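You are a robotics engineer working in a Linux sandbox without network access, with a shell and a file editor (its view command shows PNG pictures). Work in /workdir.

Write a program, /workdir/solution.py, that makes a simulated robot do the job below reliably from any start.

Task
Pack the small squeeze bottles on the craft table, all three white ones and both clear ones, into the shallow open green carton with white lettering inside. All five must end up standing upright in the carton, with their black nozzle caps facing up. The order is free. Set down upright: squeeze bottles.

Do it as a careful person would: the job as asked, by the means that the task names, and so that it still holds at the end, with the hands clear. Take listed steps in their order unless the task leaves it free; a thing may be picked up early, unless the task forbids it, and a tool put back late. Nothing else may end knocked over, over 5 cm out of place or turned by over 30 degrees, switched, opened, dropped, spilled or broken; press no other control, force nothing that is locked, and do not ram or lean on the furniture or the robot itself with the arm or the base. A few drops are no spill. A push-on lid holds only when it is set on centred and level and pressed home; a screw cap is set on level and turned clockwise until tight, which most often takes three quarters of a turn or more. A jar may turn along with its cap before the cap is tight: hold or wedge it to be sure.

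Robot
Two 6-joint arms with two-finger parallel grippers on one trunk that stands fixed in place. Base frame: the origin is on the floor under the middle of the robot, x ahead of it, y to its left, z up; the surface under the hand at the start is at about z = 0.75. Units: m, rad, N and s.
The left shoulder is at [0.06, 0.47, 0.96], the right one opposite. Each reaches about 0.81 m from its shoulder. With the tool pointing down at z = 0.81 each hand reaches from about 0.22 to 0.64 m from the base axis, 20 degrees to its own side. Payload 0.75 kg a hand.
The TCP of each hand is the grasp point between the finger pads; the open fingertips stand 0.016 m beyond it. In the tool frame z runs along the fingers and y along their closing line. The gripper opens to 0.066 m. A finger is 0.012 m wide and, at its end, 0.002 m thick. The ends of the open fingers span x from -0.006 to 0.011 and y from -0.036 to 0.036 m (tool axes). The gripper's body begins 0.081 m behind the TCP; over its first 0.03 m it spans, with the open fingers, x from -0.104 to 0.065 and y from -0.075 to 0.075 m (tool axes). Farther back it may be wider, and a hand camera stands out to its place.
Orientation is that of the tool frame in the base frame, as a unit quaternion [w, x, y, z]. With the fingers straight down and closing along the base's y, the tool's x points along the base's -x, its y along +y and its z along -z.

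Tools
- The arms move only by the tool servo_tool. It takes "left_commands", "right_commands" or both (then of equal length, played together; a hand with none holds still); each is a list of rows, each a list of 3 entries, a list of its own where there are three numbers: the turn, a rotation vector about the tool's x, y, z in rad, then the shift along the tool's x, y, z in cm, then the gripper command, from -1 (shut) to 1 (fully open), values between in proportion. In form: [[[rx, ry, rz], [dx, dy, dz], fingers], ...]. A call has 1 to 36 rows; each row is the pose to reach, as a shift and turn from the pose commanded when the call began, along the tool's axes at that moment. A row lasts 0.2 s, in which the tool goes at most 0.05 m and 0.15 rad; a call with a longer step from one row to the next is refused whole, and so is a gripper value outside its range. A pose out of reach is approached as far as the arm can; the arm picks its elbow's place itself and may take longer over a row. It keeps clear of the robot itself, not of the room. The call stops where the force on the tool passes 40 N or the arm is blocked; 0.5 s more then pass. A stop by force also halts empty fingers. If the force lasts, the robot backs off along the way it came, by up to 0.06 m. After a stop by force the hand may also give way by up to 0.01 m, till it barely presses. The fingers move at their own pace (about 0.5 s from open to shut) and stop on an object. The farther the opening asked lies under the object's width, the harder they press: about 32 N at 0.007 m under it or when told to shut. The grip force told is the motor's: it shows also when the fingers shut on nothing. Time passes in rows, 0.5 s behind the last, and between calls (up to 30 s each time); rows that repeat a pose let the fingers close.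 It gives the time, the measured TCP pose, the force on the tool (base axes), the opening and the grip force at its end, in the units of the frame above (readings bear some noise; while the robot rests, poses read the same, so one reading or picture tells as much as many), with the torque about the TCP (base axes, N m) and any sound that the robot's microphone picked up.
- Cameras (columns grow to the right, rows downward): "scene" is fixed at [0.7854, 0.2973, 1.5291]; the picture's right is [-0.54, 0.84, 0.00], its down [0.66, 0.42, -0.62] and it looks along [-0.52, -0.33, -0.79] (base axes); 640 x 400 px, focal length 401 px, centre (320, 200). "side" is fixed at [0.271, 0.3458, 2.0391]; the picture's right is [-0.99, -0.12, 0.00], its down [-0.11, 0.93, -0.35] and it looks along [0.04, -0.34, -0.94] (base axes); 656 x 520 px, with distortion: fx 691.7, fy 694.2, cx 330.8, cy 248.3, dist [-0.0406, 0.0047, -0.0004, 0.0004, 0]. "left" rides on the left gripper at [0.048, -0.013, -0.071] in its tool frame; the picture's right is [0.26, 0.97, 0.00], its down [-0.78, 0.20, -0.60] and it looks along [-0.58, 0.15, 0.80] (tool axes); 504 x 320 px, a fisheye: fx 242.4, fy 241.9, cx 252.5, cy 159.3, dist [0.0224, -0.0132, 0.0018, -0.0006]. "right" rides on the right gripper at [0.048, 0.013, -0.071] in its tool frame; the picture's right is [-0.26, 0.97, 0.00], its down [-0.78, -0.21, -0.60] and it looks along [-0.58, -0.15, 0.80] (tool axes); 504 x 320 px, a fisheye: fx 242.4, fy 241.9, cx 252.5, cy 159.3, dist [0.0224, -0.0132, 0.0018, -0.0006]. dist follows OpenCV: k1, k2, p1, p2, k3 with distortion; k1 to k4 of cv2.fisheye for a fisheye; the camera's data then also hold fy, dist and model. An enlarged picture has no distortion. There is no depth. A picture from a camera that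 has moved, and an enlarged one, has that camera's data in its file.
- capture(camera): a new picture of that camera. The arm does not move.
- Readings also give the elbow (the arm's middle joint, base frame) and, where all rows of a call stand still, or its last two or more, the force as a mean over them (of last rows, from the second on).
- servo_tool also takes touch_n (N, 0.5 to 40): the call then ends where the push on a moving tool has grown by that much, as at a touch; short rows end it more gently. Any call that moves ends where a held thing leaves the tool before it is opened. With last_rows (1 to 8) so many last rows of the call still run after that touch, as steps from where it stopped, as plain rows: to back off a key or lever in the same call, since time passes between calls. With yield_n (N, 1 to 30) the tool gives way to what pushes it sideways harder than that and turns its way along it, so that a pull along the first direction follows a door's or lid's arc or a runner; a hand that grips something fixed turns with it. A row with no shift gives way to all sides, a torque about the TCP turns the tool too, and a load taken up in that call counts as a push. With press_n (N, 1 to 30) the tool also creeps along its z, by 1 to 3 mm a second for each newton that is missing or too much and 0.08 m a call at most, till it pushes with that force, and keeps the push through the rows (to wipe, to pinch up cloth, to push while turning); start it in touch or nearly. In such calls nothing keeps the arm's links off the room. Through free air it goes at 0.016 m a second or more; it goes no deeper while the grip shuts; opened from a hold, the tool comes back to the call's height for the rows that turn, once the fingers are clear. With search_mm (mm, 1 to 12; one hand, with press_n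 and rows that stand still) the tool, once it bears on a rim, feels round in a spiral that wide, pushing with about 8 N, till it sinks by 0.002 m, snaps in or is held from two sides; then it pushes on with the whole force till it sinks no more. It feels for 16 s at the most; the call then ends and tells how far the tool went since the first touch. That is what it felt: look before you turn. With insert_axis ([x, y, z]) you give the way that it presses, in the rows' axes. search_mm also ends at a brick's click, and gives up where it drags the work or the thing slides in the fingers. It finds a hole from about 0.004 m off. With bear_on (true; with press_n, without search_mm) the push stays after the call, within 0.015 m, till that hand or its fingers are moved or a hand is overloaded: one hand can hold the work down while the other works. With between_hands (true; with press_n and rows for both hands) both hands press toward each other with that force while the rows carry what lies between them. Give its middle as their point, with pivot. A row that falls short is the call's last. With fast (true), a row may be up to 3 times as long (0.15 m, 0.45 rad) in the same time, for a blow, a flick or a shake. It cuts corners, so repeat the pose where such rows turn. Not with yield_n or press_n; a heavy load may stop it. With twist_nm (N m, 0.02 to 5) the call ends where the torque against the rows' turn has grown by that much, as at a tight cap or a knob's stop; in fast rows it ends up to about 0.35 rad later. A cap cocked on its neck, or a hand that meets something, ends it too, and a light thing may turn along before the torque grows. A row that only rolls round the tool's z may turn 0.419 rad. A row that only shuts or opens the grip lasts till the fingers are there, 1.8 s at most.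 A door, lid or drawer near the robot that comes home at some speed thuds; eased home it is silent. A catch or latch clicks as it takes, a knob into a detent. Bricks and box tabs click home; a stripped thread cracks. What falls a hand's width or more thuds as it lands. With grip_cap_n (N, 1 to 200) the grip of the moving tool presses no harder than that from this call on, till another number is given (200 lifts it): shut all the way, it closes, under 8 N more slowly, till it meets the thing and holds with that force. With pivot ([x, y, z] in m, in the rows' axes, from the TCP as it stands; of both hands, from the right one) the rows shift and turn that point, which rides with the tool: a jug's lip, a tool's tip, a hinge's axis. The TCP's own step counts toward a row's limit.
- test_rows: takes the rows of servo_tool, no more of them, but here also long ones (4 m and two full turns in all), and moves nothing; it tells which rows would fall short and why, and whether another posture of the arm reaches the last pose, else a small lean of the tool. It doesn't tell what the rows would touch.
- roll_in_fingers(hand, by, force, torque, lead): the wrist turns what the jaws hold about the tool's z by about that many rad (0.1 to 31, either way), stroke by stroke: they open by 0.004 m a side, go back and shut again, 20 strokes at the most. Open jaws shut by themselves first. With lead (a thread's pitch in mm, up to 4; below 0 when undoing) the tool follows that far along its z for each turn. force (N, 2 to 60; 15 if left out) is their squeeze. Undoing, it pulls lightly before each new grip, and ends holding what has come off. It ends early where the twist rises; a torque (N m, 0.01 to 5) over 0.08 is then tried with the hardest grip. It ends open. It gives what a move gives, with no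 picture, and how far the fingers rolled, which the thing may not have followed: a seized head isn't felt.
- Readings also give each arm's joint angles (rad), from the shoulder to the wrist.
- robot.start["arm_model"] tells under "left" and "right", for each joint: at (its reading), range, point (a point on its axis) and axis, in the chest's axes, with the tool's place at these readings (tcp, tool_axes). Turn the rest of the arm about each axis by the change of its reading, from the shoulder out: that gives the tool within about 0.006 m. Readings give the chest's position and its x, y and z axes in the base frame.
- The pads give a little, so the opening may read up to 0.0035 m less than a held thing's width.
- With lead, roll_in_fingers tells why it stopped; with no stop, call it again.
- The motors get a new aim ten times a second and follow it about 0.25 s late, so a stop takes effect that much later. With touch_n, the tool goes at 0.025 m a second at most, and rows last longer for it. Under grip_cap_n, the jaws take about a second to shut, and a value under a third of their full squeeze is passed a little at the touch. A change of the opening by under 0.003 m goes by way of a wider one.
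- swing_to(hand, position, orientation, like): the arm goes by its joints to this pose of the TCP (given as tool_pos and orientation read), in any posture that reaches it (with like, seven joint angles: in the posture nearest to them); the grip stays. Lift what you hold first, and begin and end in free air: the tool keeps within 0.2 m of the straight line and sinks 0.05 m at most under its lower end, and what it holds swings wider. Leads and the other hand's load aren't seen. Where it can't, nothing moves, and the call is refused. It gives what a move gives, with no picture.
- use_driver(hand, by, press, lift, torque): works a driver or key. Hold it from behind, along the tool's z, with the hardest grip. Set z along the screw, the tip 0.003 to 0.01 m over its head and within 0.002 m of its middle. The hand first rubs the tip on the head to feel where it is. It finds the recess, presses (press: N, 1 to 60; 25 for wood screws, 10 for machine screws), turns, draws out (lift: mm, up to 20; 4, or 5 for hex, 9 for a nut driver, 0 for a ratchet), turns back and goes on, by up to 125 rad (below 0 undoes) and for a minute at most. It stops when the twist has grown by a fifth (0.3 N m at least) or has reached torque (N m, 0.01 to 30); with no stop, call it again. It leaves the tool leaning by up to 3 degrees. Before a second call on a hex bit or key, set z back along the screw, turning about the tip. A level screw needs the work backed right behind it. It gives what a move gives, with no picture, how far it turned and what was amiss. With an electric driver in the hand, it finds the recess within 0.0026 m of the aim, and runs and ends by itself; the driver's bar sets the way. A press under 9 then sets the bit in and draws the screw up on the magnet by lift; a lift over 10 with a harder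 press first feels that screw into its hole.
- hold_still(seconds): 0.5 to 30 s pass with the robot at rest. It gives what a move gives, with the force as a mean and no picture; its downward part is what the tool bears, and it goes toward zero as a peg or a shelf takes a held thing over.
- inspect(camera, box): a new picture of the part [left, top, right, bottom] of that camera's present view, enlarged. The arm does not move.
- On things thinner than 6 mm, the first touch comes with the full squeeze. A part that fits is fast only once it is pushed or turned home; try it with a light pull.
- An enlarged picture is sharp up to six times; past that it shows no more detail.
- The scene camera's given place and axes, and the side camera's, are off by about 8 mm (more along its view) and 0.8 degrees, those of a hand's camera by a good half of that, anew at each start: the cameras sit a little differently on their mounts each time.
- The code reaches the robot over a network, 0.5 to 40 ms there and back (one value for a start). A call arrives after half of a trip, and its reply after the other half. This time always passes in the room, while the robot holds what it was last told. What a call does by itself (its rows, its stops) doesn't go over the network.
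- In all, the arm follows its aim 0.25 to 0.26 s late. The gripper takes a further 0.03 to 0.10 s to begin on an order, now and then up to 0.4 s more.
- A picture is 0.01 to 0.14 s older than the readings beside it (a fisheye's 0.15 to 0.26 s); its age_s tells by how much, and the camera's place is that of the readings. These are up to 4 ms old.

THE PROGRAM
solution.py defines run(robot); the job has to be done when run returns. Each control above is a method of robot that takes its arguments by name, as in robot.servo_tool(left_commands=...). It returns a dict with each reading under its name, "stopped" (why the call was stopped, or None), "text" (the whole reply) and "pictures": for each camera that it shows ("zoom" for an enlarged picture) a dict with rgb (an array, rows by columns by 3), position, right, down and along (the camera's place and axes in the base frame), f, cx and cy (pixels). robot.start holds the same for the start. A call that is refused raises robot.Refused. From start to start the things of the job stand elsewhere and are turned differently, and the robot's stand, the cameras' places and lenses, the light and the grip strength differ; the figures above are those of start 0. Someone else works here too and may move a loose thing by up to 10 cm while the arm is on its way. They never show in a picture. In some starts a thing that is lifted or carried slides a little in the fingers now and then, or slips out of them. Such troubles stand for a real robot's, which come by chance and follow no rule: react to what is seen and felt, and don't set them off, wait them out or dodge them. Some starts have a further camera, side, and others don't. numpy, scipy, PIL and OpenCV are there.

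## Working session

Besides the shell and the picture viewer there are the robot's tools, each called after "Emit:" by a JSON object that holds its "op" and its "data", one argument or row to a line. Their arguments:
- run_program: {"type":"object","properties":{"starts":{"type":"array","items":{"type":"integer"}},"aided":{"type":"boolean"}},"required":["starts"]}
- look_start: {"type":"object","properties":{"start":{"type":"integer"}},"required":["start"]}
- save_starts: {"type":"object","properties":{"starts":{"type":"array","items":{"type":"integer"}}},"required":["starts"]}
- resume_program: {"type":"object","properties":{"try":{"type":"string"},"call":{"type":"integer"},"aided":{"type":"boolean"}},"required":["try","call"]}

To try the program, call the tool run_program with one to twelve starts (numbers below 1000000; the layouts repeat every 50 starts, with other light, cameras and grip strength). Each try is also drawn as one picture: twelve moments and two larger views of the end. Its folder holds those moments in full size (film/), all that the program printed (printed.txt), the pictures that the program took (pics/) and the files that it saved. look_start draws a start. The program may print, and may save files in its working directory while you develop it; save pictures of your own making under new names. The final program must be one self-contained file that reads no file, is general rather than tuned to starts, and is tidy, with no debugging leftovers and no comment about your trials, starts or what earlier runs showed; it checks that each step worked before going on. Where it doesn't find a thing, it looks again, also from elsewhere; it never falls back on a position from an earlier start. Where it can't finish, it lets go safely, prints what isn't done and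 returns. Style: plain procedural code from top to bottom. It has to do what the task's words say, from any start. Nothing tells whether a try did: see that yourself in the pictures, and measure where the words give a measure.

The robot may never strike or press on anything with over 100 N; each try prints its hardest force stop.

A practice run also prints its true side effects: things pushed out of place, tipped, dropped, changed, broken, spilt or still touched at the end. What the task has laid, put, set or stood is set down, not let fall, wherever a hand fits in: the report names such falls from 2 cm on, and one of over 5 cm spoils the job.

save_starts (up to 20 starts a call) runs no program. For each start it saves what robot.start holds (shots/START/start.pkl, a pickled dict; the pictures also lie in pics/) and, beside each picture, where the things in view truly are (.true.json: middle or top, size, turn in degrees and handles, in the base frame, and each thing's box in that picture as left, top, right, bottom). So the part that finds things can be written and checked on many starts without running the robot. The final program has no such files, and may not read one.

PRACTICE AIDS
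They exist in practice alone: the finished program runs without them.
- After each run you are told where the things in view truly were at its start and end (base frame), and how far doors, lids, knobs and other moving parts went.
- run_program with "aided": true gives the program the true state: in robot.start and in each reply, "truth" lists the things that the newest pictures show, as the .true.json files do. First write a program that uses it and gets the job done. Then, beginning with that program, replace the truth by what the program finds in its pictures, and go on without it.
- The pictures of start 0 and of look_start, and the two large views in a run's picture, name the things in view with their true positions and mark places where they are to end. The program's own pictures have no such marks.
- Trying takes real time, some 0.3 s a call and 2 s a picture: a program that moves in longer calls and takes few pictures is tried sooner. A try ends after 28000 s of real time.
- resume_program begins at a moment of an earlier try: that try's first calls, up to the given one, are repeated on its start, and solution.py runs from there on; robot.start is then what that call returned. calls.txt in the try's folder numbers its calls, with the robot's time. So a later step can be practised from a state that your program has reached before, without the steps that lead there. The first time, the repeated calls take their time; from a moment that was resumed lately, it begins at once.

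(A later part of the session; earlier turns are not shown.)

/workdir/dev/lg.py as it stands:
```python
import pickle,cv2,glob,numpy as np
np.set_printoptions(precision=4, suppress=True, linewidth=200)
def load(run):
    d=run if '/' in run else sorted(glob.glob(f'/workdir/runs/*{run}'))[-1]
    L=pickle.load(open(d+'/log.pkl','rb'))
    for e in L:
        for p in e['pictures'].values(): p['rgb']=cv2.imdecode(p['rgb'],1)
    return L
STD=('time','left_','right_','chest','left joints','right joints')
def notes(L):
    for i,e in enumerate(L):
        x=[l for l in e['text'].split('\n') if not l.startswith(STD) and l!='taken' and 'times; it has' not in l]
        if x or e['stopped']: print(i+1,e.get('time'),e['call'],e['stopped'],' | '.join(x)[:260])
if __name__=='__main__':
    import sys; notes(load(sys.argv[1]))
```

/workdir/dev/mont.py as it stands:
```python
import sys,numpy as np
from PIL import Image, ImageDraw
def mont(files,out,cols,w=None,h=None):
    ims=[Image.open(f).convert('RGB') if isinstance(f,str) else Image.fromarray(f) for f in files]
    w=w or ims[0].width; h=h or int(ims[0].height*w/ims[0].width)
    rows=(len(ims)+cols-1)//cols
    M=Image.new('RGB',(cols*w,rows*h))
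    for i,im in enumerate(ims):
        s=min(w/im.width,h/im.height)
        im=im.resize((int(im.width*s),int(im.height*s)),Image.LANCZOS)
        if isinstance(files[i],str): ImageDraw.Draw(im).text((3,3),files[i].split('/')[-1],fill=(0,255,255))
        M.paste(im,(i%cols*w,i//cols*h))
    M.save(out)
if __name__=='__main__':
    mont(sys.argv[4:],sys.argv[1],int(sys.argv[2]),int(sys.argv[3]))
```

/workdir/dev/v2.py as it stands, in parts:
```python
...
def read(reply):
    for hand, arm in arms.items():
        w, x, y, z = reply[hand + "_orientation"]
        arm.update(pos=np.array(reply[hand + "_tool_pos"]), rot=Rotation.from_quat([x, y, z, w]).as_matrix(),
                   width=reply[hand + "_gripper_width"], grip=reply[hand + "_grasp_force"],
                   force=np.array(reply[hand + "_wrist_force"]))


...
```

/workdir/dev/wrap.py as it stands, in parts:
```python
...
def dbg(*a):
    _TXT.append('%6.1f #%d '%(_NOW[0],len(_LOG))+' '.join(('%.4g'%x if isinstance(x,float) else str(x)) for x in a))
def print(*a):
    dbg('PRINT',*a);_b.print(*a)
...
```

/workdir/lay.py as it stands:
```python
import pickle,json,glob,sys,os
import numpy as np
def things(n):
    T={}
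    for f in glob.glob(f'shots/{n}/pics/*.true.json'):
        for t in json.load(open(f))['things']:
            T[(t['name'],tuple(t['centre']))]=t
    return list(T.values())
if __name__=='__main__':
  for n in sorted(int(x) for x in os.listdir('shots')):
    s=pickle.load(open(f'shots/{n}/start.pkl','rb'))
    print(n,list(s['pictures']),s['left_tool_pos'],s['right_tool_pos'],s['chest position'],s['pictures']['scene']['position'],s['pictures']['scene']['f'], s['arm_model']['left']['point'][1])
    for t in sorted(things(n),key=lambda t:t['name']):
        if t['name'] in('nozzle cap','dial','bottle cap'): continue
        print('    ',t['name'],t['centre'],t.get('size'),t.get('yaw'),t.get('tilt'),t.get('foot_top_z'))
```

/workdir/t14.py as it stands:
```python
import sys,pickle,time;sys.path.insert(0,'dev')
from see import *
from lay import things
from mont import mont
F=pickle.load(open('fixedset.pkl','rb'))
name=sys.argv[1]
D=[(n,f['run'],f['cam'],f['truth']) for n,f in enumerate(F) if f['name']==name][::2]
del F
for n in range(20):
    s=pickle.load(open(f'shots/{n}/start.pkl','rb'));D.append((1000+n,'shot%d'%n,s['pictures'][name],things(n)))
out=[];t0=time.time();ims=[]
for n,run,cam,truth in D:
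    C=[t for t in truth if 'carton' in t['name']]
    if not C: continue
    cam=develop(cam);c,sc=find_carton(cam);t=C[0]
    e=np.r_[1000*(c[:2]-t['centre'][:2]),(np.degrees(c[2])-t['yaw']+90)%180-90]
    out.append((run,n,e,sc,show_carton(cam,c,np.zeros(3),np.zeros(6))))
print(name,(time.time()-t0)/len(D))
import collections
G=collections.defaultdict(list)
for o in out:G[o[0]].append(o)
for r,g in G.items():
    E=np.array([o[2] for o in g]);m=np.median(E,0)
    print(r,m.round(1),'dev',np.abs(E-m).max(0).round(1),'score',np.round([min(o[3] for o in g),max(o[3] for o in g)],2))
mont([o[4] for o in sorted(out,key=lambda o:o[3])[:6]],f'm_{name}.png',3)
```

View /workdir/runs/007_start5/film.png

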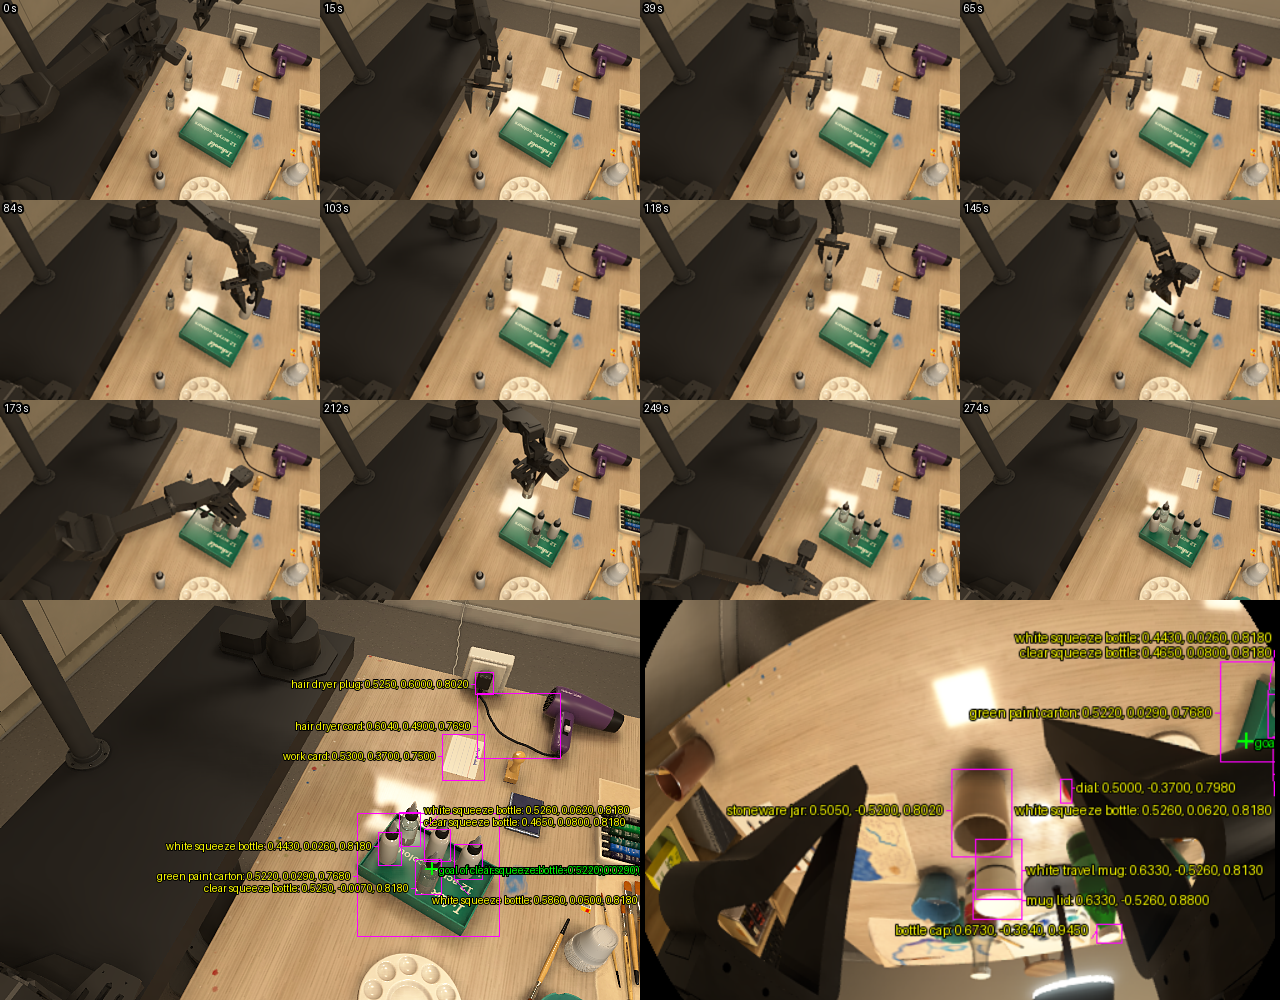

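```bash
cd /workdir && python3 - <<'E'
from lay import things
import collections,numpy as np
G=collections.defaultdict(list)
for n in range(20):
    T=things(n)
    B=[t for t in T if 'squeeze' in t['name'] or 'green paint carton' in t['name']]
    for t in T:
        if 'nozzle' in t['name']: continue
        top=t['foot_top_z'][1] if t.get('foot_top_z') else t['centre'][2]
        d=min(np.hypot(t['centre'][0]-b['centre'][0],t['centre'][1]-b['centre'][1]) for b in B if b is not t)
        G[t['name']].append((*t['centre'][:2],top,d,max(t.get('size',[0,0])[:2])))
for k,v in sorted(G.items(),key=lambda kv:-max(x[2] for x in kv[1])):
    v=np.array(v);print(f"{k:28s} n={len(v):3d} top {v[:,2].max():.3f} x {v[:,0].min():.2f}..{v[:,0].max():.2f} y {v[:,1].min():.2f}..{v[:,1].max():.2f} |y|min {np.abs(v[:,1]).min():.2f} near {v[:,3].min():.3f} size {v[:,4].max():.2f}")
E
(python3 t14.py scene > o0.txt &  python3 t14.py side > o1.txt; wait); cat o0.txt o1.txt | cut -c1-110
```

```text
bottle cap                   n=  5 top 0.951 x 0.62..0.67 y -0.46..-0.36 |y|min 0.36 near 0.306 size 0.03
green soda bottle            n=  2 top 0.948 x 0.62..0.67 y -0.46..-0.41 |y|min 0.41 near 0.334 size 0.06
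white squeeze bottle         n= 60 top 0.838 x 0.23..0.64 y -0.33..0.40 |y|min 0.02 near 0.062 size 0.04
clear squeeze bottle         n= 40 top 0.838 x 0.22..0.54 y -0.24..0.41 |y|min 0.00 near 0.062 size 0.04
hair dryer plug              n=  6 top 0.823 x 0.47..0.57 y 0.55..0.60 |y|min 0.55 near 0.200 size 0.04
rubber stamp                 n= 14 top 0.822 x 0.59..0.69 y 0.20..0.35 |y|min 0.20 near 0.093 size 0.05
dryer switch                 n=  1 top 0.804 x 0.68..0.68 y 0.49..0.49 |y|min 0.49 near 0.280 size 0.00
dial                         n= 13 top 0.798 x 0.45..0.55 y -0.52..-0.37 |y|min 0.37 near 0.178 size 0.00
green paint carton           n= 20 top 0.786 x 0.33..0.59 y -0.07..0.17 |y|min 0.01 near 0.127 size 0.22
kitchen timer                n=  9 top 0.784 x 0.45..0.55 y -0.52..-0.37 |y|min 0.37 near 0.178 size 0.06
hair dryer cord              n=  9 top 0.769 x 0.55..0.65 y 0.44..0.49 |y|min 0.44 near 0.162 size 0.00
spare palette                n= 16 top 0.762 x 0.51..0.60 y -0.36..-0.21 |y|min 0.21 near 0.127 size 0.17
blue ink pad                 n=  5 top 0.762 x 0.63..0.73 y 0.20..0.24 |y|min 0.20 near 0.204 size 0.10
work card                    n= 16 top 0.750 x 0.48..0.58 y 0.22..0.37 |y|min 0.22 near 0.078 size 0.12
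scene 0.2771017462015152
/006_start1 [-13.4   4.6   0.2] dev [0.4 0.3 0.2] score [0.67 0.91]
/006_start2 [-2.6  7.2 -0.8] dev [0.7 0.6 0.2] score [0.75 0.94]
/006_start3 [-6.5  4.3 -0.7] dev [0.6 0.4 0.1] score [0.68 0.95]
/006_start4 [ 3.5 -7.9  1.1] dev [0. 0. 0.] score [0.93 0.93]
/006_start5 [-5.1  9.4 -0.2] dev [0.3 1.3 0.1] score [0.71 0.89]
/006_start6 [-11.9   7.8  -0.4] dev [0.3 0.8 0.4] score [0.64 0.82]
007_start10 [-2.9 -1.3  0.5] dev [0.8 2.4 0.1] score [0.6  0.82]
007_start11 [ 3.8  5.1 -0.4] dev [0.6 0.4 0.1] score [0.58 0.72]
007_start12 [ 6.6 -1.2 -0.5] dev [1.2 4.2 0.2] score [0.43 0.91]
007_start13 [21.6 -5.9 -0.1] dev [0.7 0.7 0.3] score [0.72 0.86]
007_start14 [10.2 -0.7  0.7] dev [1.2 0.4 0.9] score [0.79 0.97]
007_start15 [-2.1  6.6 -1. ] dev [0.9 0.4 0.1] score [0.76 0.94]
007_start16 [ 18.  -13.4  -0.5] dev [0.9 0.9 0.1] score [0.68 0.83]
/007_start4 [ 3.9 -7.4  1. ] dev [0.7 0.5 0.2] score [0.77 0.93]
/007_start5 [-5.4  9.9 -0.1] dev [0.6 1.4 0.1] score [0.67 0.9 ]
/007_start7 [14.6  0.5  0.4] dev [0.8 0.8 0.2] score [0.83 0.96]
/007_start8 [  0.7 -50.7  -0.6] dev [ 1.5 12.1  0.1] score [0.4  0.46]
/007_start9 [4.5 9.4 0.3] dev [3.3 3.5 0.2] score [0.59 0.93]
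shot0 [ 1.5 -7.9 -0.6] dev [0. 0. 0.] score [0.89 0.89]
shot1 [-13.2   4.3   0.1] dev [0. 0. 0.] score [0.9 0.9]
shot2 [-2.7  7.2 -0.7] dev [0. 0. 0.] score [0.94 0.94]
shot3 [-6.3  4.4 -0.6] dev [0. 0. 0.] score [0.94 0.94]
shot4 [ 3.2 -7.8  1. ] dev [0. 0. 0.] score [0.93 0.93]
shot5 [-5.4 10.4 -0.2] dev [0. 0. 0.] score [0.88 0.88]
shot6 [-11.7   7.7  -0.4] dev [0. 0. 0.] score [0.79 0.79]
shot7 [14.6 -0.2  0.4] dev [0. 0. 0.] score [0.96 0.96]
shot8 [  2.  -60.   -0.7] dev [0. 0. 0.] score [0.41 0.41]
shot9 [4.3 9.6 0.2] dev [0. 0. 0.] score [0.93 0.93]
shot10 [-2.9 -1.4  0.6] dev [0. 0. 0.] score [0.82 0.82]
shot11 [ 3.3  5.4 -0.5] dev [0. 0. 0.] score [0.64 0.64]
shot12 [ 6.5 -1.7 -0.5] dev [0. 0. 0.] score [0.91 0.91]
shot13 [21.  -5.7 -0.3] dev [0. 0. 0.] score [0.86 0.86]
shot14 [10.5 -0.7 -0.2] dev [0. 0. 0.] score [0.97 0.97]
shot15 [-2.5  6.5 -1. ] dev [0. 0. 0.] score [0.94 0.94]
shot16 [ 17.  -12.4  -0.5] dev [0. 0. 0.] score [0.83 0.83]
shot17 [-18.2  -9.   -0.4] dev [0. 0. 0.] score [0.73 0.73]
shot18 [16.8  7.8 -0.5] dev [0. 0. 0.] score [0.84 0.84]
shot19 [  1.4 -17.4   0.1] dev [0. 0. 0.] score [0.9 0.9]
side 0.31077812910079955
/006_start1 [-10.8   4.5   0.2] dev [0.8 0.4 0.1] score [0.37 0.79]
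/006_start2 [-5.1 -2.3 -0.1] dev [1.1 0.4 0.3] score [0.44 0.73]
/006_start3 [ 8.1 -9.7 -0.9] dev [1.3 0.5 0.1] score [0.54 0.75]
/006_start4 [-5.1  3.5  0.8] dev [0. 0. 0.] score [0.49 0.49]
/006_start5 [-0.6  6.2  0.5] dev [2.  0.5 0.1] score [0.44 0.68]
/006_start6 [1.7 7.7 0.6] dev [0.6 0.4 0.2] score [0.54 0.76]
007_start10 [-3.6 -2.9 -0.1] dev [126.7  44.1   0.2] score [0.19 0.77]
007_start11 [1.  1.5 0.3] dev [0.3 0.4 0.2] score [0.58 0.92]
007_start12 [ 2.9 -0.5 -0.2] dev [0.2 0.3 0.1] score [0.74 0.95]
007_start13 [ 6.7 -3.7  0.5] dev [1.1 0.6 0.3] score [0.4  0.69]
007_start14 [-1.8 -2.7  0.4] dev [1.  0.4 0.8] score [0.54 0.76]
007_start15 [ 7.9 13.4 -0.9] dev [1.3 0.6 0.1] score [0.54 0.65]
007_start16 [-0.7  2.7  0.7] dev [32.5 21.1  0.1] score [0.36 0.89]
/007_start4 [-4.   3.7  0.6] dev [1.4 0.5 0.3] score [0.49 0.7 ]
/007_start5 [-0.2  6.4  0.4] dev [18.8  4.3  0.1] score [0.48 0.78]
/007_start7 [  5.8 -11.5  -0.1] dev [1.4 0.7 0.2] score [0.63 0.74]
/007_start8 [1.1 7.7 0. ] dev [1.1 0.1 0.4] score [0.57 0.78]
/007_start9 [7.2 0.  0.2] dev [2.6 0.9 0.1] score [0.43 0.74]
shot0 [-6.8 -3.8  0.1] dev [0. 0. 0.] score [0.87 0.87]
shot1 [-10.7   4.1   0.1] dev [0. 0. 0.] score [0.8 0.8]
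shot2 [-4.7 -2.8 -0. ] dev [0. 0. 0.] score [0.66 0.66]
shot3 [ 8.4 -9.6 -0.9] dev [0. 0. 0.] score [0.7 0.7]
shot4 [-4.9  3.4  0.8] dev [0. 0. 0.] score [0.49 0.49]
shot5 [-0.2  6.2  0.5] dev [0. 0. 0.] score [0.63 0.63]
shot6 [2.1 7.5 0.7] dev [0. 0. 0.] score [0.56 0.56]
shot7 [  4.8 -11.3  -0.1] dev [0. 0. 0.] score [0.73 0.73]
shot8 [2.6 7.7 0.1] dev [0. 0. 0.] score [0.67 0.67]
shot9 [7.5 0.1 0.3] dev [0. 0. 0.] score [0.74 0.74]
shot10 [-3.7 -3.  -0.1] dev [0. 0. 0.] score [0.77 0.77]
shot11 [0.9 1.7 0.2] dev [0. 0. 0.] score [0.93 0.93]
shot12 [ 2.9 -0.5 -0.2] dev [0. 0. 0.] score [0.95 0.95]
shot13 [ 7.1 -4.   0.6] dev [0. 0. 0.] score [0.61 0.61]
shot14 [-2.4 -3.  -0.6] dev [0. 0. 0.] score [0.67 0.67]
shot15 [ 8.4 12.9 -0.9] dev [0. 0. 0.] score [0.59 0.59]
shot16 [-0.7  2.3  0.8] dev [0. 0. 0.] score [0.92 0.92]
shot17 [-2.9 -2.1 -0.8] dev [0. 0. 0.] score [0.95 0.95]
shot18 [-0.3  7.7  0.5] dev [0. 0. 0.] score [0.77 0.77]
shot19 [-1.2  5.2  0.3] dev [0. 0. 0.] score [0.49 0.49]
```

View /workdir/m_scene.png

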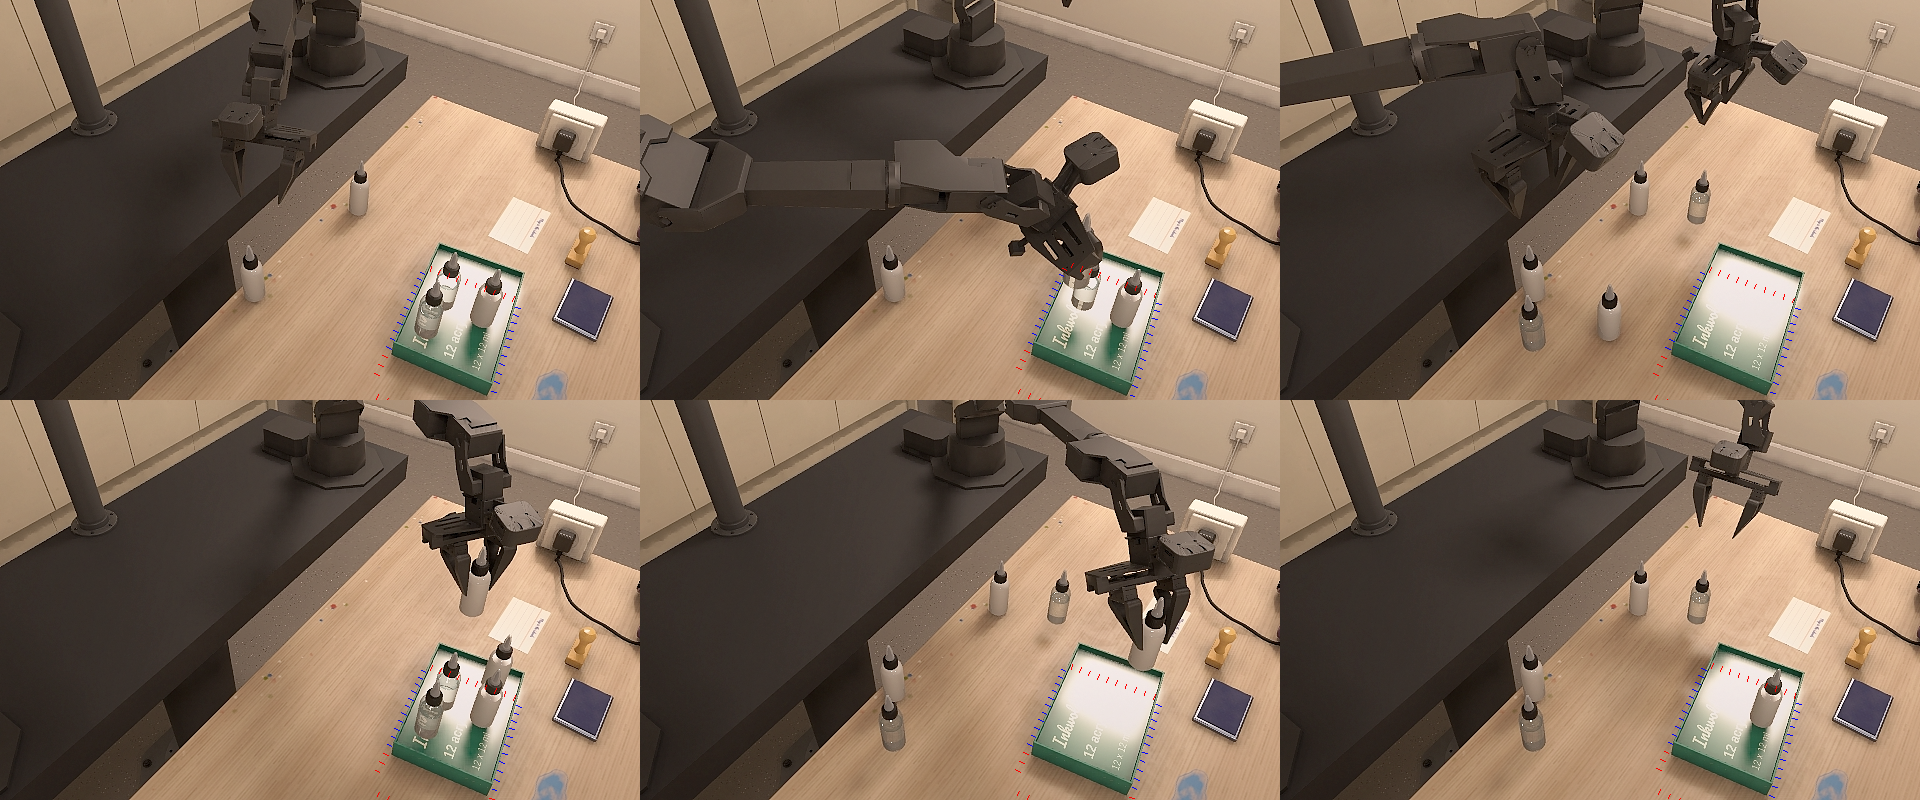

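```bash
cd /workdir && python3 - <<'E'
import glob,re,numpy as np
for d in sorted(glob.glob('runs/007_start*')):
    T=open(d+'/dbg.txt').read().split('\n')
    seq=[];last=None;pickz=None;pre=None
    for l in T:
        if ' look ' in l: pickz=float(l.split('[')[1].split(']')[0].split()[2])
        if ' move ' in l:
            p=np.array(l.split('[')[1].split(']')[0].split(),float);e=np.array(l.split('[')[2].split(']')[0].split(),float);F=np.array(l.split('[')[3].split(']')[0].split(),float)
            prev=last;last=(p,e,F)
        if ' down ' in l:
            if not seq: pre=prev
            seq.append((float(l.split('down')[1].split()[0]),last[1][2],1000*(float(l.split('[')[1].split(']')[0].split()[2])-0.774),last[2][2]))
        elif seq and ' move ' not in l:
            print(d[-7:],'t%2d'%round(np.degrees(last[0][4])),'pz%5.1f'%(1000*(pickz-0.75)),'lag0 %4.1f |'%pre[1][2],' | '.join('d%4.1f l%4.1f h%4.1f'%s[:3] for s in seq));seq=[]
E
python3 t15.py high
```

```text
start10 t 0 pz  0.6 lag0  5.6 | d 6.1 l 5.2 h13.1 | d 7.1 l 5.1 h 6.0 | d 5.7 l 6.4 h 0.3 | d 0.5 l12.9 h-0.2
start10 t 0 pz -2.3 lag0  4.3 | d 6.0 l 4.8 h11.9 | d 6.7 l 5.1 h 5.2 | d 5.4 l 6.7 h-0.2 | d 0.9 l12.8 h-1.1
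start10 t 0 pz -0.9 lag0  5.0 | d 7.0 l 4.6 h12.5 | d 6.6 l 5.0 h 5.9 | d 6.5 l 5.5 h-0.6 | d 1.2 l11.3 h-1.8
start10 t 0 pz  0.6 lag0  3.7 | d 6.3 l 4.0 h11.9 | d 6.8 l 4.2 h 5.1 | d 5.8 l 5.4 h-0.7 | d 1.3 l11.1 h-2.0
start11 t 0 pz  8.7 lag0  5.9 | d 5.9 l 6.2 h12.2 | d 3.8 l 9.4 h 8.4 | d 0.1 l16.3 h 8.3
start11 t 0 pz -5.6 lag0  6.6 | d 4.3 l 8.4 h13.5 | d 8.9 l 6.5 h 4.6 | d 5.9 l 7.6 h-1.3 | d-0.1 l14.7 h-1.2
start11 t 0 pz  2.3 lag0  5.9 | d 6.5 l 5.7 h12.5 | d 6.3 l 6.4 h 6.2 | d 2.5 l10.9 h 3.7
start11 t 0 pz  1.8 lag0  7.9 | d 6.2 l 8.1 h12.3 | d 7.7 l 7.4 h 4.6 | d 2.8 l11.6 h 1.8
start11 t 0 pz  3.5 lag0  4.9 | d 5.8 l 5.6 h12.5 | d 7.4 l 5.2 h 5.1 | d 1.6 l10.6 h 3.5
start12 t 0 pz  3.4 lag0 -18.1 | d-0.4 l-10.5 h13.1 | d 4.8 l-8.3 h 8.3 | d 5.7 l-7.0 h 2.6 | d 1.4 l-1.4 h 1.2
start12 t 0 pz -3.5 lag0 -2.7 | d 5.4 l-2.6 h 7.8 | d 7.5 l-3.1 h 0.3 | d 1.8 l 2.1 h-1.5
start12 t 0 pz -2.3 lag0  4.6 | d 8.2 l 2.9 h10.7 | d 5.1 l 4.8 h 5.6 | d 7.4 l 4.4 h-1.8 | d 2.1 l 9.3 h-3.9
start12 t 0 pz  1.1 lag0 -2.6 | d 6.3 l-2.9 h10.0 | d 5.3 l-1.2 h 4.7 | d 3.9 l 1.9 h 0.8 | d 0.9 l 8.0 h-0.1
start13 t 0 pz -1.7 lag0  8.1 | d 7.1 l 7.0 h11.5 | d 4.8 l 9.2 h 6.7 | d 0.2 l16.0 h 6.5
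start13 t 0 pz  2.1 lag0  5.6 | d 6.5 l 5.5 h12.6 | d 7.1 l 5.4 h 5.5 | d 2.6 l 9.8 h 2.9
start13 t 0 pz -1.1 lag0  7.7 | d 6.2 l 8.2 h13.3 | d 6.6 l 8.6 h 6.7 | d 5.6 l10.0 h 1.1 | d 0.3 l16.7 h 0.8
start13 t 0 pz -0.2 lag0  7.0 | d 6.1 l 7.1 h13.0 | d 8.5 l 5.6 h 4.5 | d 2.0 l10.6 h 2.5
start13 t 0 pz  0.7 lag0  5.7 | d 5.9 l 6.3 h12.8 | d 6.8 l 6.5 h 6.0 | d 5.3 l 8.2 h 0.7 | d 0.6 l14.6 h 0.1
start14 t 0 pz  0.4 lag0  5.1 | d 5.9 l 5.8 h13.1 | d 7.3 l 5.5 h 5.8 | d 4.7 l 7.8 h 1.1 | d 0.9 l13.9 h 0.2
start14 t 0 pz  0.2 lag0  5.0 | d 6.6 l 5.0 h13.3 | d 6.9 l 5.1 h 6.4 | d 5.1 l 7.0 h 1.3 | d 0.9 l13.1 h 0.4
start14 t 0 pz  1.7 lag0  5.6 | d 5.9 l 6.3 h12.1 | d 7.6 l 5.7 h 4.5 | d 4.1 l 8.6 h 0.4 | d 0.2 l15.4 h 0.2
start14 t 0 pz -3.4 lag0 -2.3 | d-0.8 l 5.5 h14.8 | d 3.0 l 9.5 h11.8 | d 6.4 l10.1 h 5.4 | d 4.1 l13.0 h 1.3 | d 0.7 l19.3 h 0.6
start14 t 0 pz  2.5 lag0  4.4 | d 6.9 l 4.1 h12.7 | d 7.0 l 4.1 h 5.7 | d 6.5 l 4.6 h-0.8 | d 3.4 l 8.2 h-4.2 | d 0.6 l14.6 h-4.8
start15 t 0 pz -2.7 lag0  5.4 | d 6.4 l 5.5 h11.0 | d 7.0 l 5.5 h 4.0 | d 6.9 l 5.6 h-2.9 | d 1.2 l11.4 h-4.1
start15 t 0 pz -0.4 lag0  6.0 | d 6.5 l 5.4 h12.4 | d 6.6 l 5.8 h 5.8 | d 6.3 l 6.5 h-0.5 | d 1.0 l12.5 h-1.5
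start15 t 0 pz -0.7 lag0  9.7 | d 6.1 l 9.3 h12.8 | d 7.1 l 9.2 h 5.7 | d 2.8 l13.4 h 2.9
start15 t 0 pz  0.7 lag0  9.9 | d 7.4 l 8.8 h11.7 | d 7.4 l 8.4 h 4.3 | d 4.6 l10.8 h-0.3 | d 0.3 l17.5 h-0.6
start15 t 0 pz -0.5 lag0  5.9 | d 6.3 l 5.6 h12.2 | d 6.6 l 6.0 h 5.6 | d 6.7 l 6.3 h-1.1 | d 0.7 l12.6 h-1.8
start16 t 0 pz -5.0 lag0  7.6 | d 6.4 l 7.7 h12.9 | d 7.6 l 7.1 h 5.3 | d 4.4 l 9.7 h 0.9 | d 0.4 l16.3 h 0.5
start16 t 0 pz -3.0 lag0  9.0 | d 7.1 l 8.0 h12.0 | d 6.4 l 8.6 h 5.6 | d 7.4 l 8.2 h-1.8 | d 2.9 l12.3 h-4.7
start16 t 0 pz -0.4 lag0  7.5 | d 6.8 l 6.7 h12.8 | d 6.0 l 7.7 h 6.8 | d 6.2 l 8.5 h 0.6 | d 0.7 l14.8 h-0.1
start16 t 0 pz -0.4 lag0  6.9 | d 6.2 l 7.2 h12.2 | d 6.7 l 7.5 h 5.5 | d 6.5 l 8.0 h-1.0 | d 1.0 l14.0 h-2.0
start16 t 0 pz -4.4 lag0  8.5 | d 6.8 l 8.2 h12.7 | d 7.1 l 8.1 h 5.6 | d 6.3 l 8.8 h-0.7 | d 4.3 l11.5 h-5.0 | d 0.2 l18.3 h-5.2
_start4 t 0 pz -3.5 lag0 -14.1 | d 3.9 l-10.5 h15.3 | d 3.2 l-6.7 h12.1 | d 8.5 l-8.2 h 3.6 | d 4.7 l-5.9 h-1.1 | d 0.1 l 1.0 h-1.2
_start4 t 0 pz  2.4 lag0 -9.5 | d 6.3 l-8.8 h13.8 | d 4.1 l-5.9 h 9.7 | d 5.7 l-4.6 h 4.0 | d 0.2 l 2.2 h 3.8
_start4 t36 pz -2.3 lag0 18.0 | d 0.5 l23.8 h13.5 | d 5.6 l25.2 h 7.9 | d 4.1 l28.1 h 3.8 | d 6.2 l28.9 h-2.4 | d 8.4 l27.5 h-10.8 | d 0.4 l34.1 h-11.2
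_start4 t 0 pz -3.0 lag0 -11.5 | d 2.1 l-6.6 h17.7 | d 6.5 l-6.1 h11.2 | d 6.1 l-5.2 h 5.1 | d 4.9 l-3.1 h 0.2 | d 0.3 l 3.6 h-0.1
_start5 t 0 pz  5.9 lag0  6.9 | d 8.7 l 4.3 h10.2 | d 3.5 l 7.8 h 6.7 | d 0.8 l14.0 h 5.9
_start5 t 0 pz  0.9 lag0  6.9 | d 6.8 l 5.8 h11.3 | d 6.7 l 6.1 h 4.6 | d 3.2 l 9.9 h 1.4 | d 0.4 l16.5 h 1.0
_start5 t 0 pz -4.2 lag0  8.0 | d 6.9 l 7.2 h11.1 | d 6.4 l 7.8 h 4.7 | d 2.9 l11.9 h 1.8
_start5 t 0 pz  1.6 lag0  6.1 | d 7.1 l 5.4 h11.8 | d 5.3 l 7.1 h 6.5 | d 4.4 l 9.7 h 2.1 | d 1.0 l15.7 h 1.1
_start5 t 0 pz  1.8 lag0 10.4 | d 7.0 l 9.4 h12.5 | d 8.4 l 8.0 h 4.1 | d 5.9 l 9.1 h-1.8 | d 1.2 l14.9 h-3.0
_start7 t 0 pz  4.8 lag0  7.5 | d 5.9 l 7.1 h12.4 | d 6.7 l 7.4 h 5.7 | d 3.5 l10.9 h 2.2 | d 0.7 l17.2 h 1.5
_start7 t 0 pz  0.8 lag0  7.7 | d 6.1 l 8.1 h13.8 | d 8.9 l 6.2 h 4.9 | d 6.4 l 6.8 h-1.5 | d 0.6 l13.2 h-2.1
_start7 t 0 pz  0.3 lag0  3.7 | d 3.0 l 7.0 h13.3 | d 7.6 l 6.4 h 5.7 | d 4.4 l 9.0 h 1.3 | d 0.4 l15.6 h 0.9
_start7 t 0 pz -0.4 lag0  4.5 | d 5.8 l 4.7 h10.8 | d 5.5 l 6.2 h 5.3 | d 5.7 l 7.5 h-0.4 | d 0.2 l14.3 h-0.6
_start7 t 0 pz -0.6 lag0  5.5 | d 6.3 l 5.7 h13.3 | d 7.2 l 5.5 h 6.1 | d 6.7 l 5.8 h-0.6 | d 0.2 l12.6 h-0.8
_start8 t 0 pz  4.4 lag0  6.4 | d 7.5 l 5.3 h12.1 | d 6.8 l 5.5 h 5.3 | d 0.3 l12.2 h 5.0
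_start8 t 0 pz  3.0 lag0  6.5 | d 5.8 l 5.6 h11.5 | d 6.5 l 6.1 h 5.0 | d 4.2 l 8.9 h 0.8 | d 0.5 l15.4 h 0.3
_start8 t 0 pz  6.2 lag0  7.2 | d 6.7 l 7.0 h12.1 | d 4.3 l 9.7 h 7.8 | d 0.2 l16.5 h 7.6
_start8 t 0 pz  1.6 lag0  5.4 | d 5.3 l 5.5 h12.9 | d 6.1 l 6.4 h 6.8 | d 1.9 l11.5 h 4.9
_start8 t 0 pz  2.0 lag0  6.3 | d 6.5 l 6.3 h12.2 | d 6.6 l 6.7 h 5.6 | d 2.3 l11.4 h 3.3
_start9 t 0 pz -1.3 lag0  6.8 | d 6.8 l 6.5 h13.4 | d 6.7 l 6.8 h 6.7 | d 7.1 l 6.7 h-0.4 | d 3.1 l10.6 h-3.5 | d 1.4 l16.2 h-4.9
_start9 t 0 pz -1.1 lag0  6.5 | d 6.0 l 7.0 h13.6 | d 7.2 l 6.8 h 6.4 | d 7.2 l 6.6 h-0.8 | d 1.7 l11.9 h-2.5
_start9 t 0 pz -0.3 lag0  6.8 | d 5.3 l 7.5 h13.4 | d 8.2 l 6.3 h 5.2 | d 5.5 l 7.8 h-0.3 | d 1.2 l13.6 h-1.5
_start9 t 0 pz  0.6 lag0  6.6 | d 7.0 l 6.1 h11.7 | d 7.2 l 5.9 h 4.5 | d 6.0 l 6.9 h-1.5 | d 0.6 l13.3 h-2.1
_start9 t 0 pz -1.2 lag0  7.7 | d 6.8 l 7.2 h11.8 | d 6.8 l 7.4 h 5.0 | d 7.0 l 7.4 h-2.0 | d 0.5 l13.9 h-2.5
high 81 0.27429366994787147
err [ 6.  11.8 15.5 19.6 62.8] score [0.   0.06 0.28] bottle [0.72 0.77 0.86]
('007_start16', np.int64(2)) [ 59.  -21.4] 0.22 [-0.0268  0.0158 -0.0002 -0.0142 -0.0261 -0.0025] 28.0
('/007_start9', np.int64(4)) [-0.5 44.6] 0.14 [ 0.0102 -0.0066  0.0005  0.0501  0.0162 -0.0305] 35.0
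('/006_start6', np.int64(4)) [-22.3 -12.1] 0.2 [ 0.0043 -0.0024 -0.0017  0.0184  0.0011 -0.0208] 7.0
('/006_start5', np.int64(1)) [-21.9 -11.7] 0.01 [ 0.0269 -0.0058  0.0011  0.0027  0.0395  0.0053] 36.0
('/007_start7', np.int64(4)) [  2.3 -19.5] 0.17 [ 0.0142  0.0258 -0.0017 -0.016   0.0171  0.0041] 26.0
('/006_start2', np.int64(3)) [-18.2   5.1] 0.21 [-0.0007 -0.0029  0.0032  0.0435  0.0063 -0.0195] 26.0
('007_start12', np.int64(2)) [16.3 -9.2] 0.0 [0. 0. 0. 0. 0. 0.] 36.0
('/006_start5', np.int64(3)) [ 14.2 -11.9] 0.17 [ 0.009   0.0046  0.0007 -0.0068 -0.0186  0.0182] 31.0
```

```bash
cd /workdir && python3 - <<'E'
import sys,glob;sys.path.insert(0,'dev')
from lg import *
import pickle
for d in sorted(glob.glob('runs/00[2-7]_start*')):
    try: L=pickle.load(open(d+'/log.pkl','rb'))
    except Exception as e: continue
    for i,e in enumerate(L):
        if e['stopped'] or 'reach' in e['text'] and e['call']!='test_rows' or ('fall short' in e['text']) or e['call'] in('swing_to','inspect'):
            x=[l for l in e['text'].split('\n') if not l.startswith(STD)]
            print(d[5:],i+1,e['call'],e['stopped'],'|',' / '.join(x)[:420])
            if e['call']=='inspect': print({k:(v if k!='rgb' else cv2.imdecode(v,1).shape) for k,v in e['pictures']['zoom'].items()},e['args'])
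E
grep -n -B3 -A6 "SHORT" runs/007_start4/dbg.txt | cut -c1-200 | head -60
```

```text
18-  29.1 #24 held [43.4  0.3 38.9] [-12.6  -0.1 -26.3] axis [ 1.8935 -4.0016] 0.8163 w 0.0322 footz 0.7454
19-  31.9 #25 move right [ 0.2643 -0.2407  0.975   2.1265  0.7854] err [-1.9 -0.8 -7.4] F [ 1.8  1.9 -9.1] w 0.0322 18
20-  36.1 #26 move right [ 0.63   -0.0565  0.975   0.8886  0.7854] err [-3.5 -3.4  1.3] F [-12.2  -8.8  -1.2] w 0.0322 18.3
21:  36.1 #26 SHORT ['right hand out of reach, approached as far as the arm can: row 18 (row 18: the arm is stretched; short by 0.005 m and 0.017 rad)']
22-  36.1 #26 LOST
23-  36.1 #28 truth [ 0.57   -0.007   1.9722] [([0.587, -0.235, 0.794], 0, 0.75), ([0.424, 0.196, 0.794], 0, 0.75), ([0.386, -0.214, 0.794], 0, 0.75), ([0.384, 0.135, 0.794], 0, 0.75), ([0.609, -0.08,
24-  41.2 #31 move right [ 0.2801 -0.4699  1.06    0.      0.    ] err [ 1.5  2.4 -6.6] F [11.8  1.7  4.1] w 0.066 0.1
25-  41.9 #34 truth [ 0.57   -0.009   1.9722] [([0.587, -0.235, 0.794], 0, 0.75), ([0.424, 0.196, 0.794], 0, 0.75), ([0.386, -0.214, 0.794], 0, 0.75), ([0.384, 0.135, 0.794], 0, 0.75), ([0.566, -0.091
26-  41.9 #34 plan 7.292 left [ 0.4243  0.1936  0.8082 -1.431   0.6283] [ 0.585   0.0457  0.8322 -0.68    0.6283]
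27-  49.8 #36 move left [ 0.4125  0.2776  0.975  -1.431   0.6283] err [-2.1  2.3  1.7] F [-15.1   3.8  -3.3] w 0.06 0
--
38-  61.6 #52 look 0 foot [0.3798 0.1234 0.747 ] axis [-0.7737  2.6354] 0.809 tcp [0.3863 0.1158 0.8183]
39-  62.6 #53 STOPPED stopped in row 1 (left hand): the force on the tool passed its limit at 50 N (the readings are from after the stop); the commanded pose is now the measured one
40-  62.6 #53 move left [ 0.3601  0.146   0.7584 -1.431   0.6283] err [ 25.  -29.3  59.9] F [-4.4  2.9  2.1] w 0.0602 0.6
41:  62.6 #53 SHORT []
42-  64.4 #54 move left [ 0.3805  0.2103  0.925  -1.5217  0.7207] err [-1.9 -0.8 -9.9] F [ 5.1 -2.7 -8.2] w 0.0598 0.1
43-  65.3 #55 move left [ 0.3805  0.2103  0.975  -1.5217  0.7207] err [ -0.    1.7 -11.8] F [-2.8 -0.7 -9.9] w 0.0598 0
44-  69.8 #56 move left [0.2801 0.4701 1.06   0.     0.    ] err [-2.7 -1.4 -3.8] F [ -6.4  -2.3 -10.3] w 0.066 0.1
45-  70.6 #59 truth [ 0.57   -0.009   1.9722] [([0.587, -0.235, 0.794], 0, 0.75), ([0.424, 0.196, 0.794], 0, 0.75), ([0.386, -0.214, 0.794], 0, 0.75), ([0.384, 0.135, 0.794], 0, 0.75), ([0.566, -0.091
46-  70.6 #59 plan 7.292 left [ 0.4243  0.1936  0.8082 -1.431   0.6283] [ 0.585   0.0457  0.8322 -0.68    0.6283]
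47-  78.5 #61 move left [ 0.4125  0.2776  0.975  -1.431   0.6283] err [-4.2  1.5 -5.1] F [-11.8   1.9  -2. ] w 0.0599 0
--
152- 199.2 #185 move right [ 0.5612 -0.0832  0.7899  1.4326  0.6283] err [ 7.8  7.8 34.1] F [ 3.5  1.  24.2] w 0.0292 18.2
153- 199.2 #185 down 0.4 foot [ 0.5749 -0.0753  0.7628]
154- 200.9 #186 move right [ 0.5612 -0.0832  0.7899  1.4326  0.6283] err [ 7.8  7.6 35. ] F [-4.  -2.  -0.1] w 0.0479 0
155: 200.9 #186 SHORT ["right hand out of reach, approached as far as the arm can: row 1 (row 1: the arm can't take that pose from this posture; short by 0.0 m and 0.087 rad)"]
156- 203.7 #187 move right [ 0.5577 -0.1496  0.94    1.4326  0.6283] err [-15.6  -8.2 -64. ] F [15.7  8.6 -6.9] w 0.0479 0.1
157- 205.7 #190 move right [ 0.5577 -0.1496  0.975   1.4326  0.6283] err [-16.2  -9.6 -67.1] F [ 0.7  0.3 -8. ] w 0.0479 0
158- 210.0 #191 move right [ 0.2801 -0.4699  1.06    0.      0.    ] err [-14.2  -7.5 -52.5] F [11.4  0.1 -0.4] w 0.0664 0
159- 210.9 #194 truth [ 0.557  -0.031   1.9897] [([0.531, -0.052, 0.818], 0, 0.774), ([0.571, 0.027, 0.818], 0, 0.774), ([0.447, -0.115, 0.767], 91, 0.742), ([0.384, 0.135, 0.794], 0, 0.75), ([0.552, 
160- 210.9 #194 plan 1.199 left [ 0.384   0.1324  0.8085 -1.5878  0.4887] [ 0.4997  0.0178  0.8325 -0.5389  0.4887]
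161- 216.3 #196 move left [ 0.385   0.1943  0.975  -1.5878  0.4887] err [-2.7  4.2 -5.6] F [-13.5   8.6  -3.9] w 0.0597 0.1Traceback (most recent call last):
  File "<stdin>", line 8, in <module>
KeyError: 'call'
```

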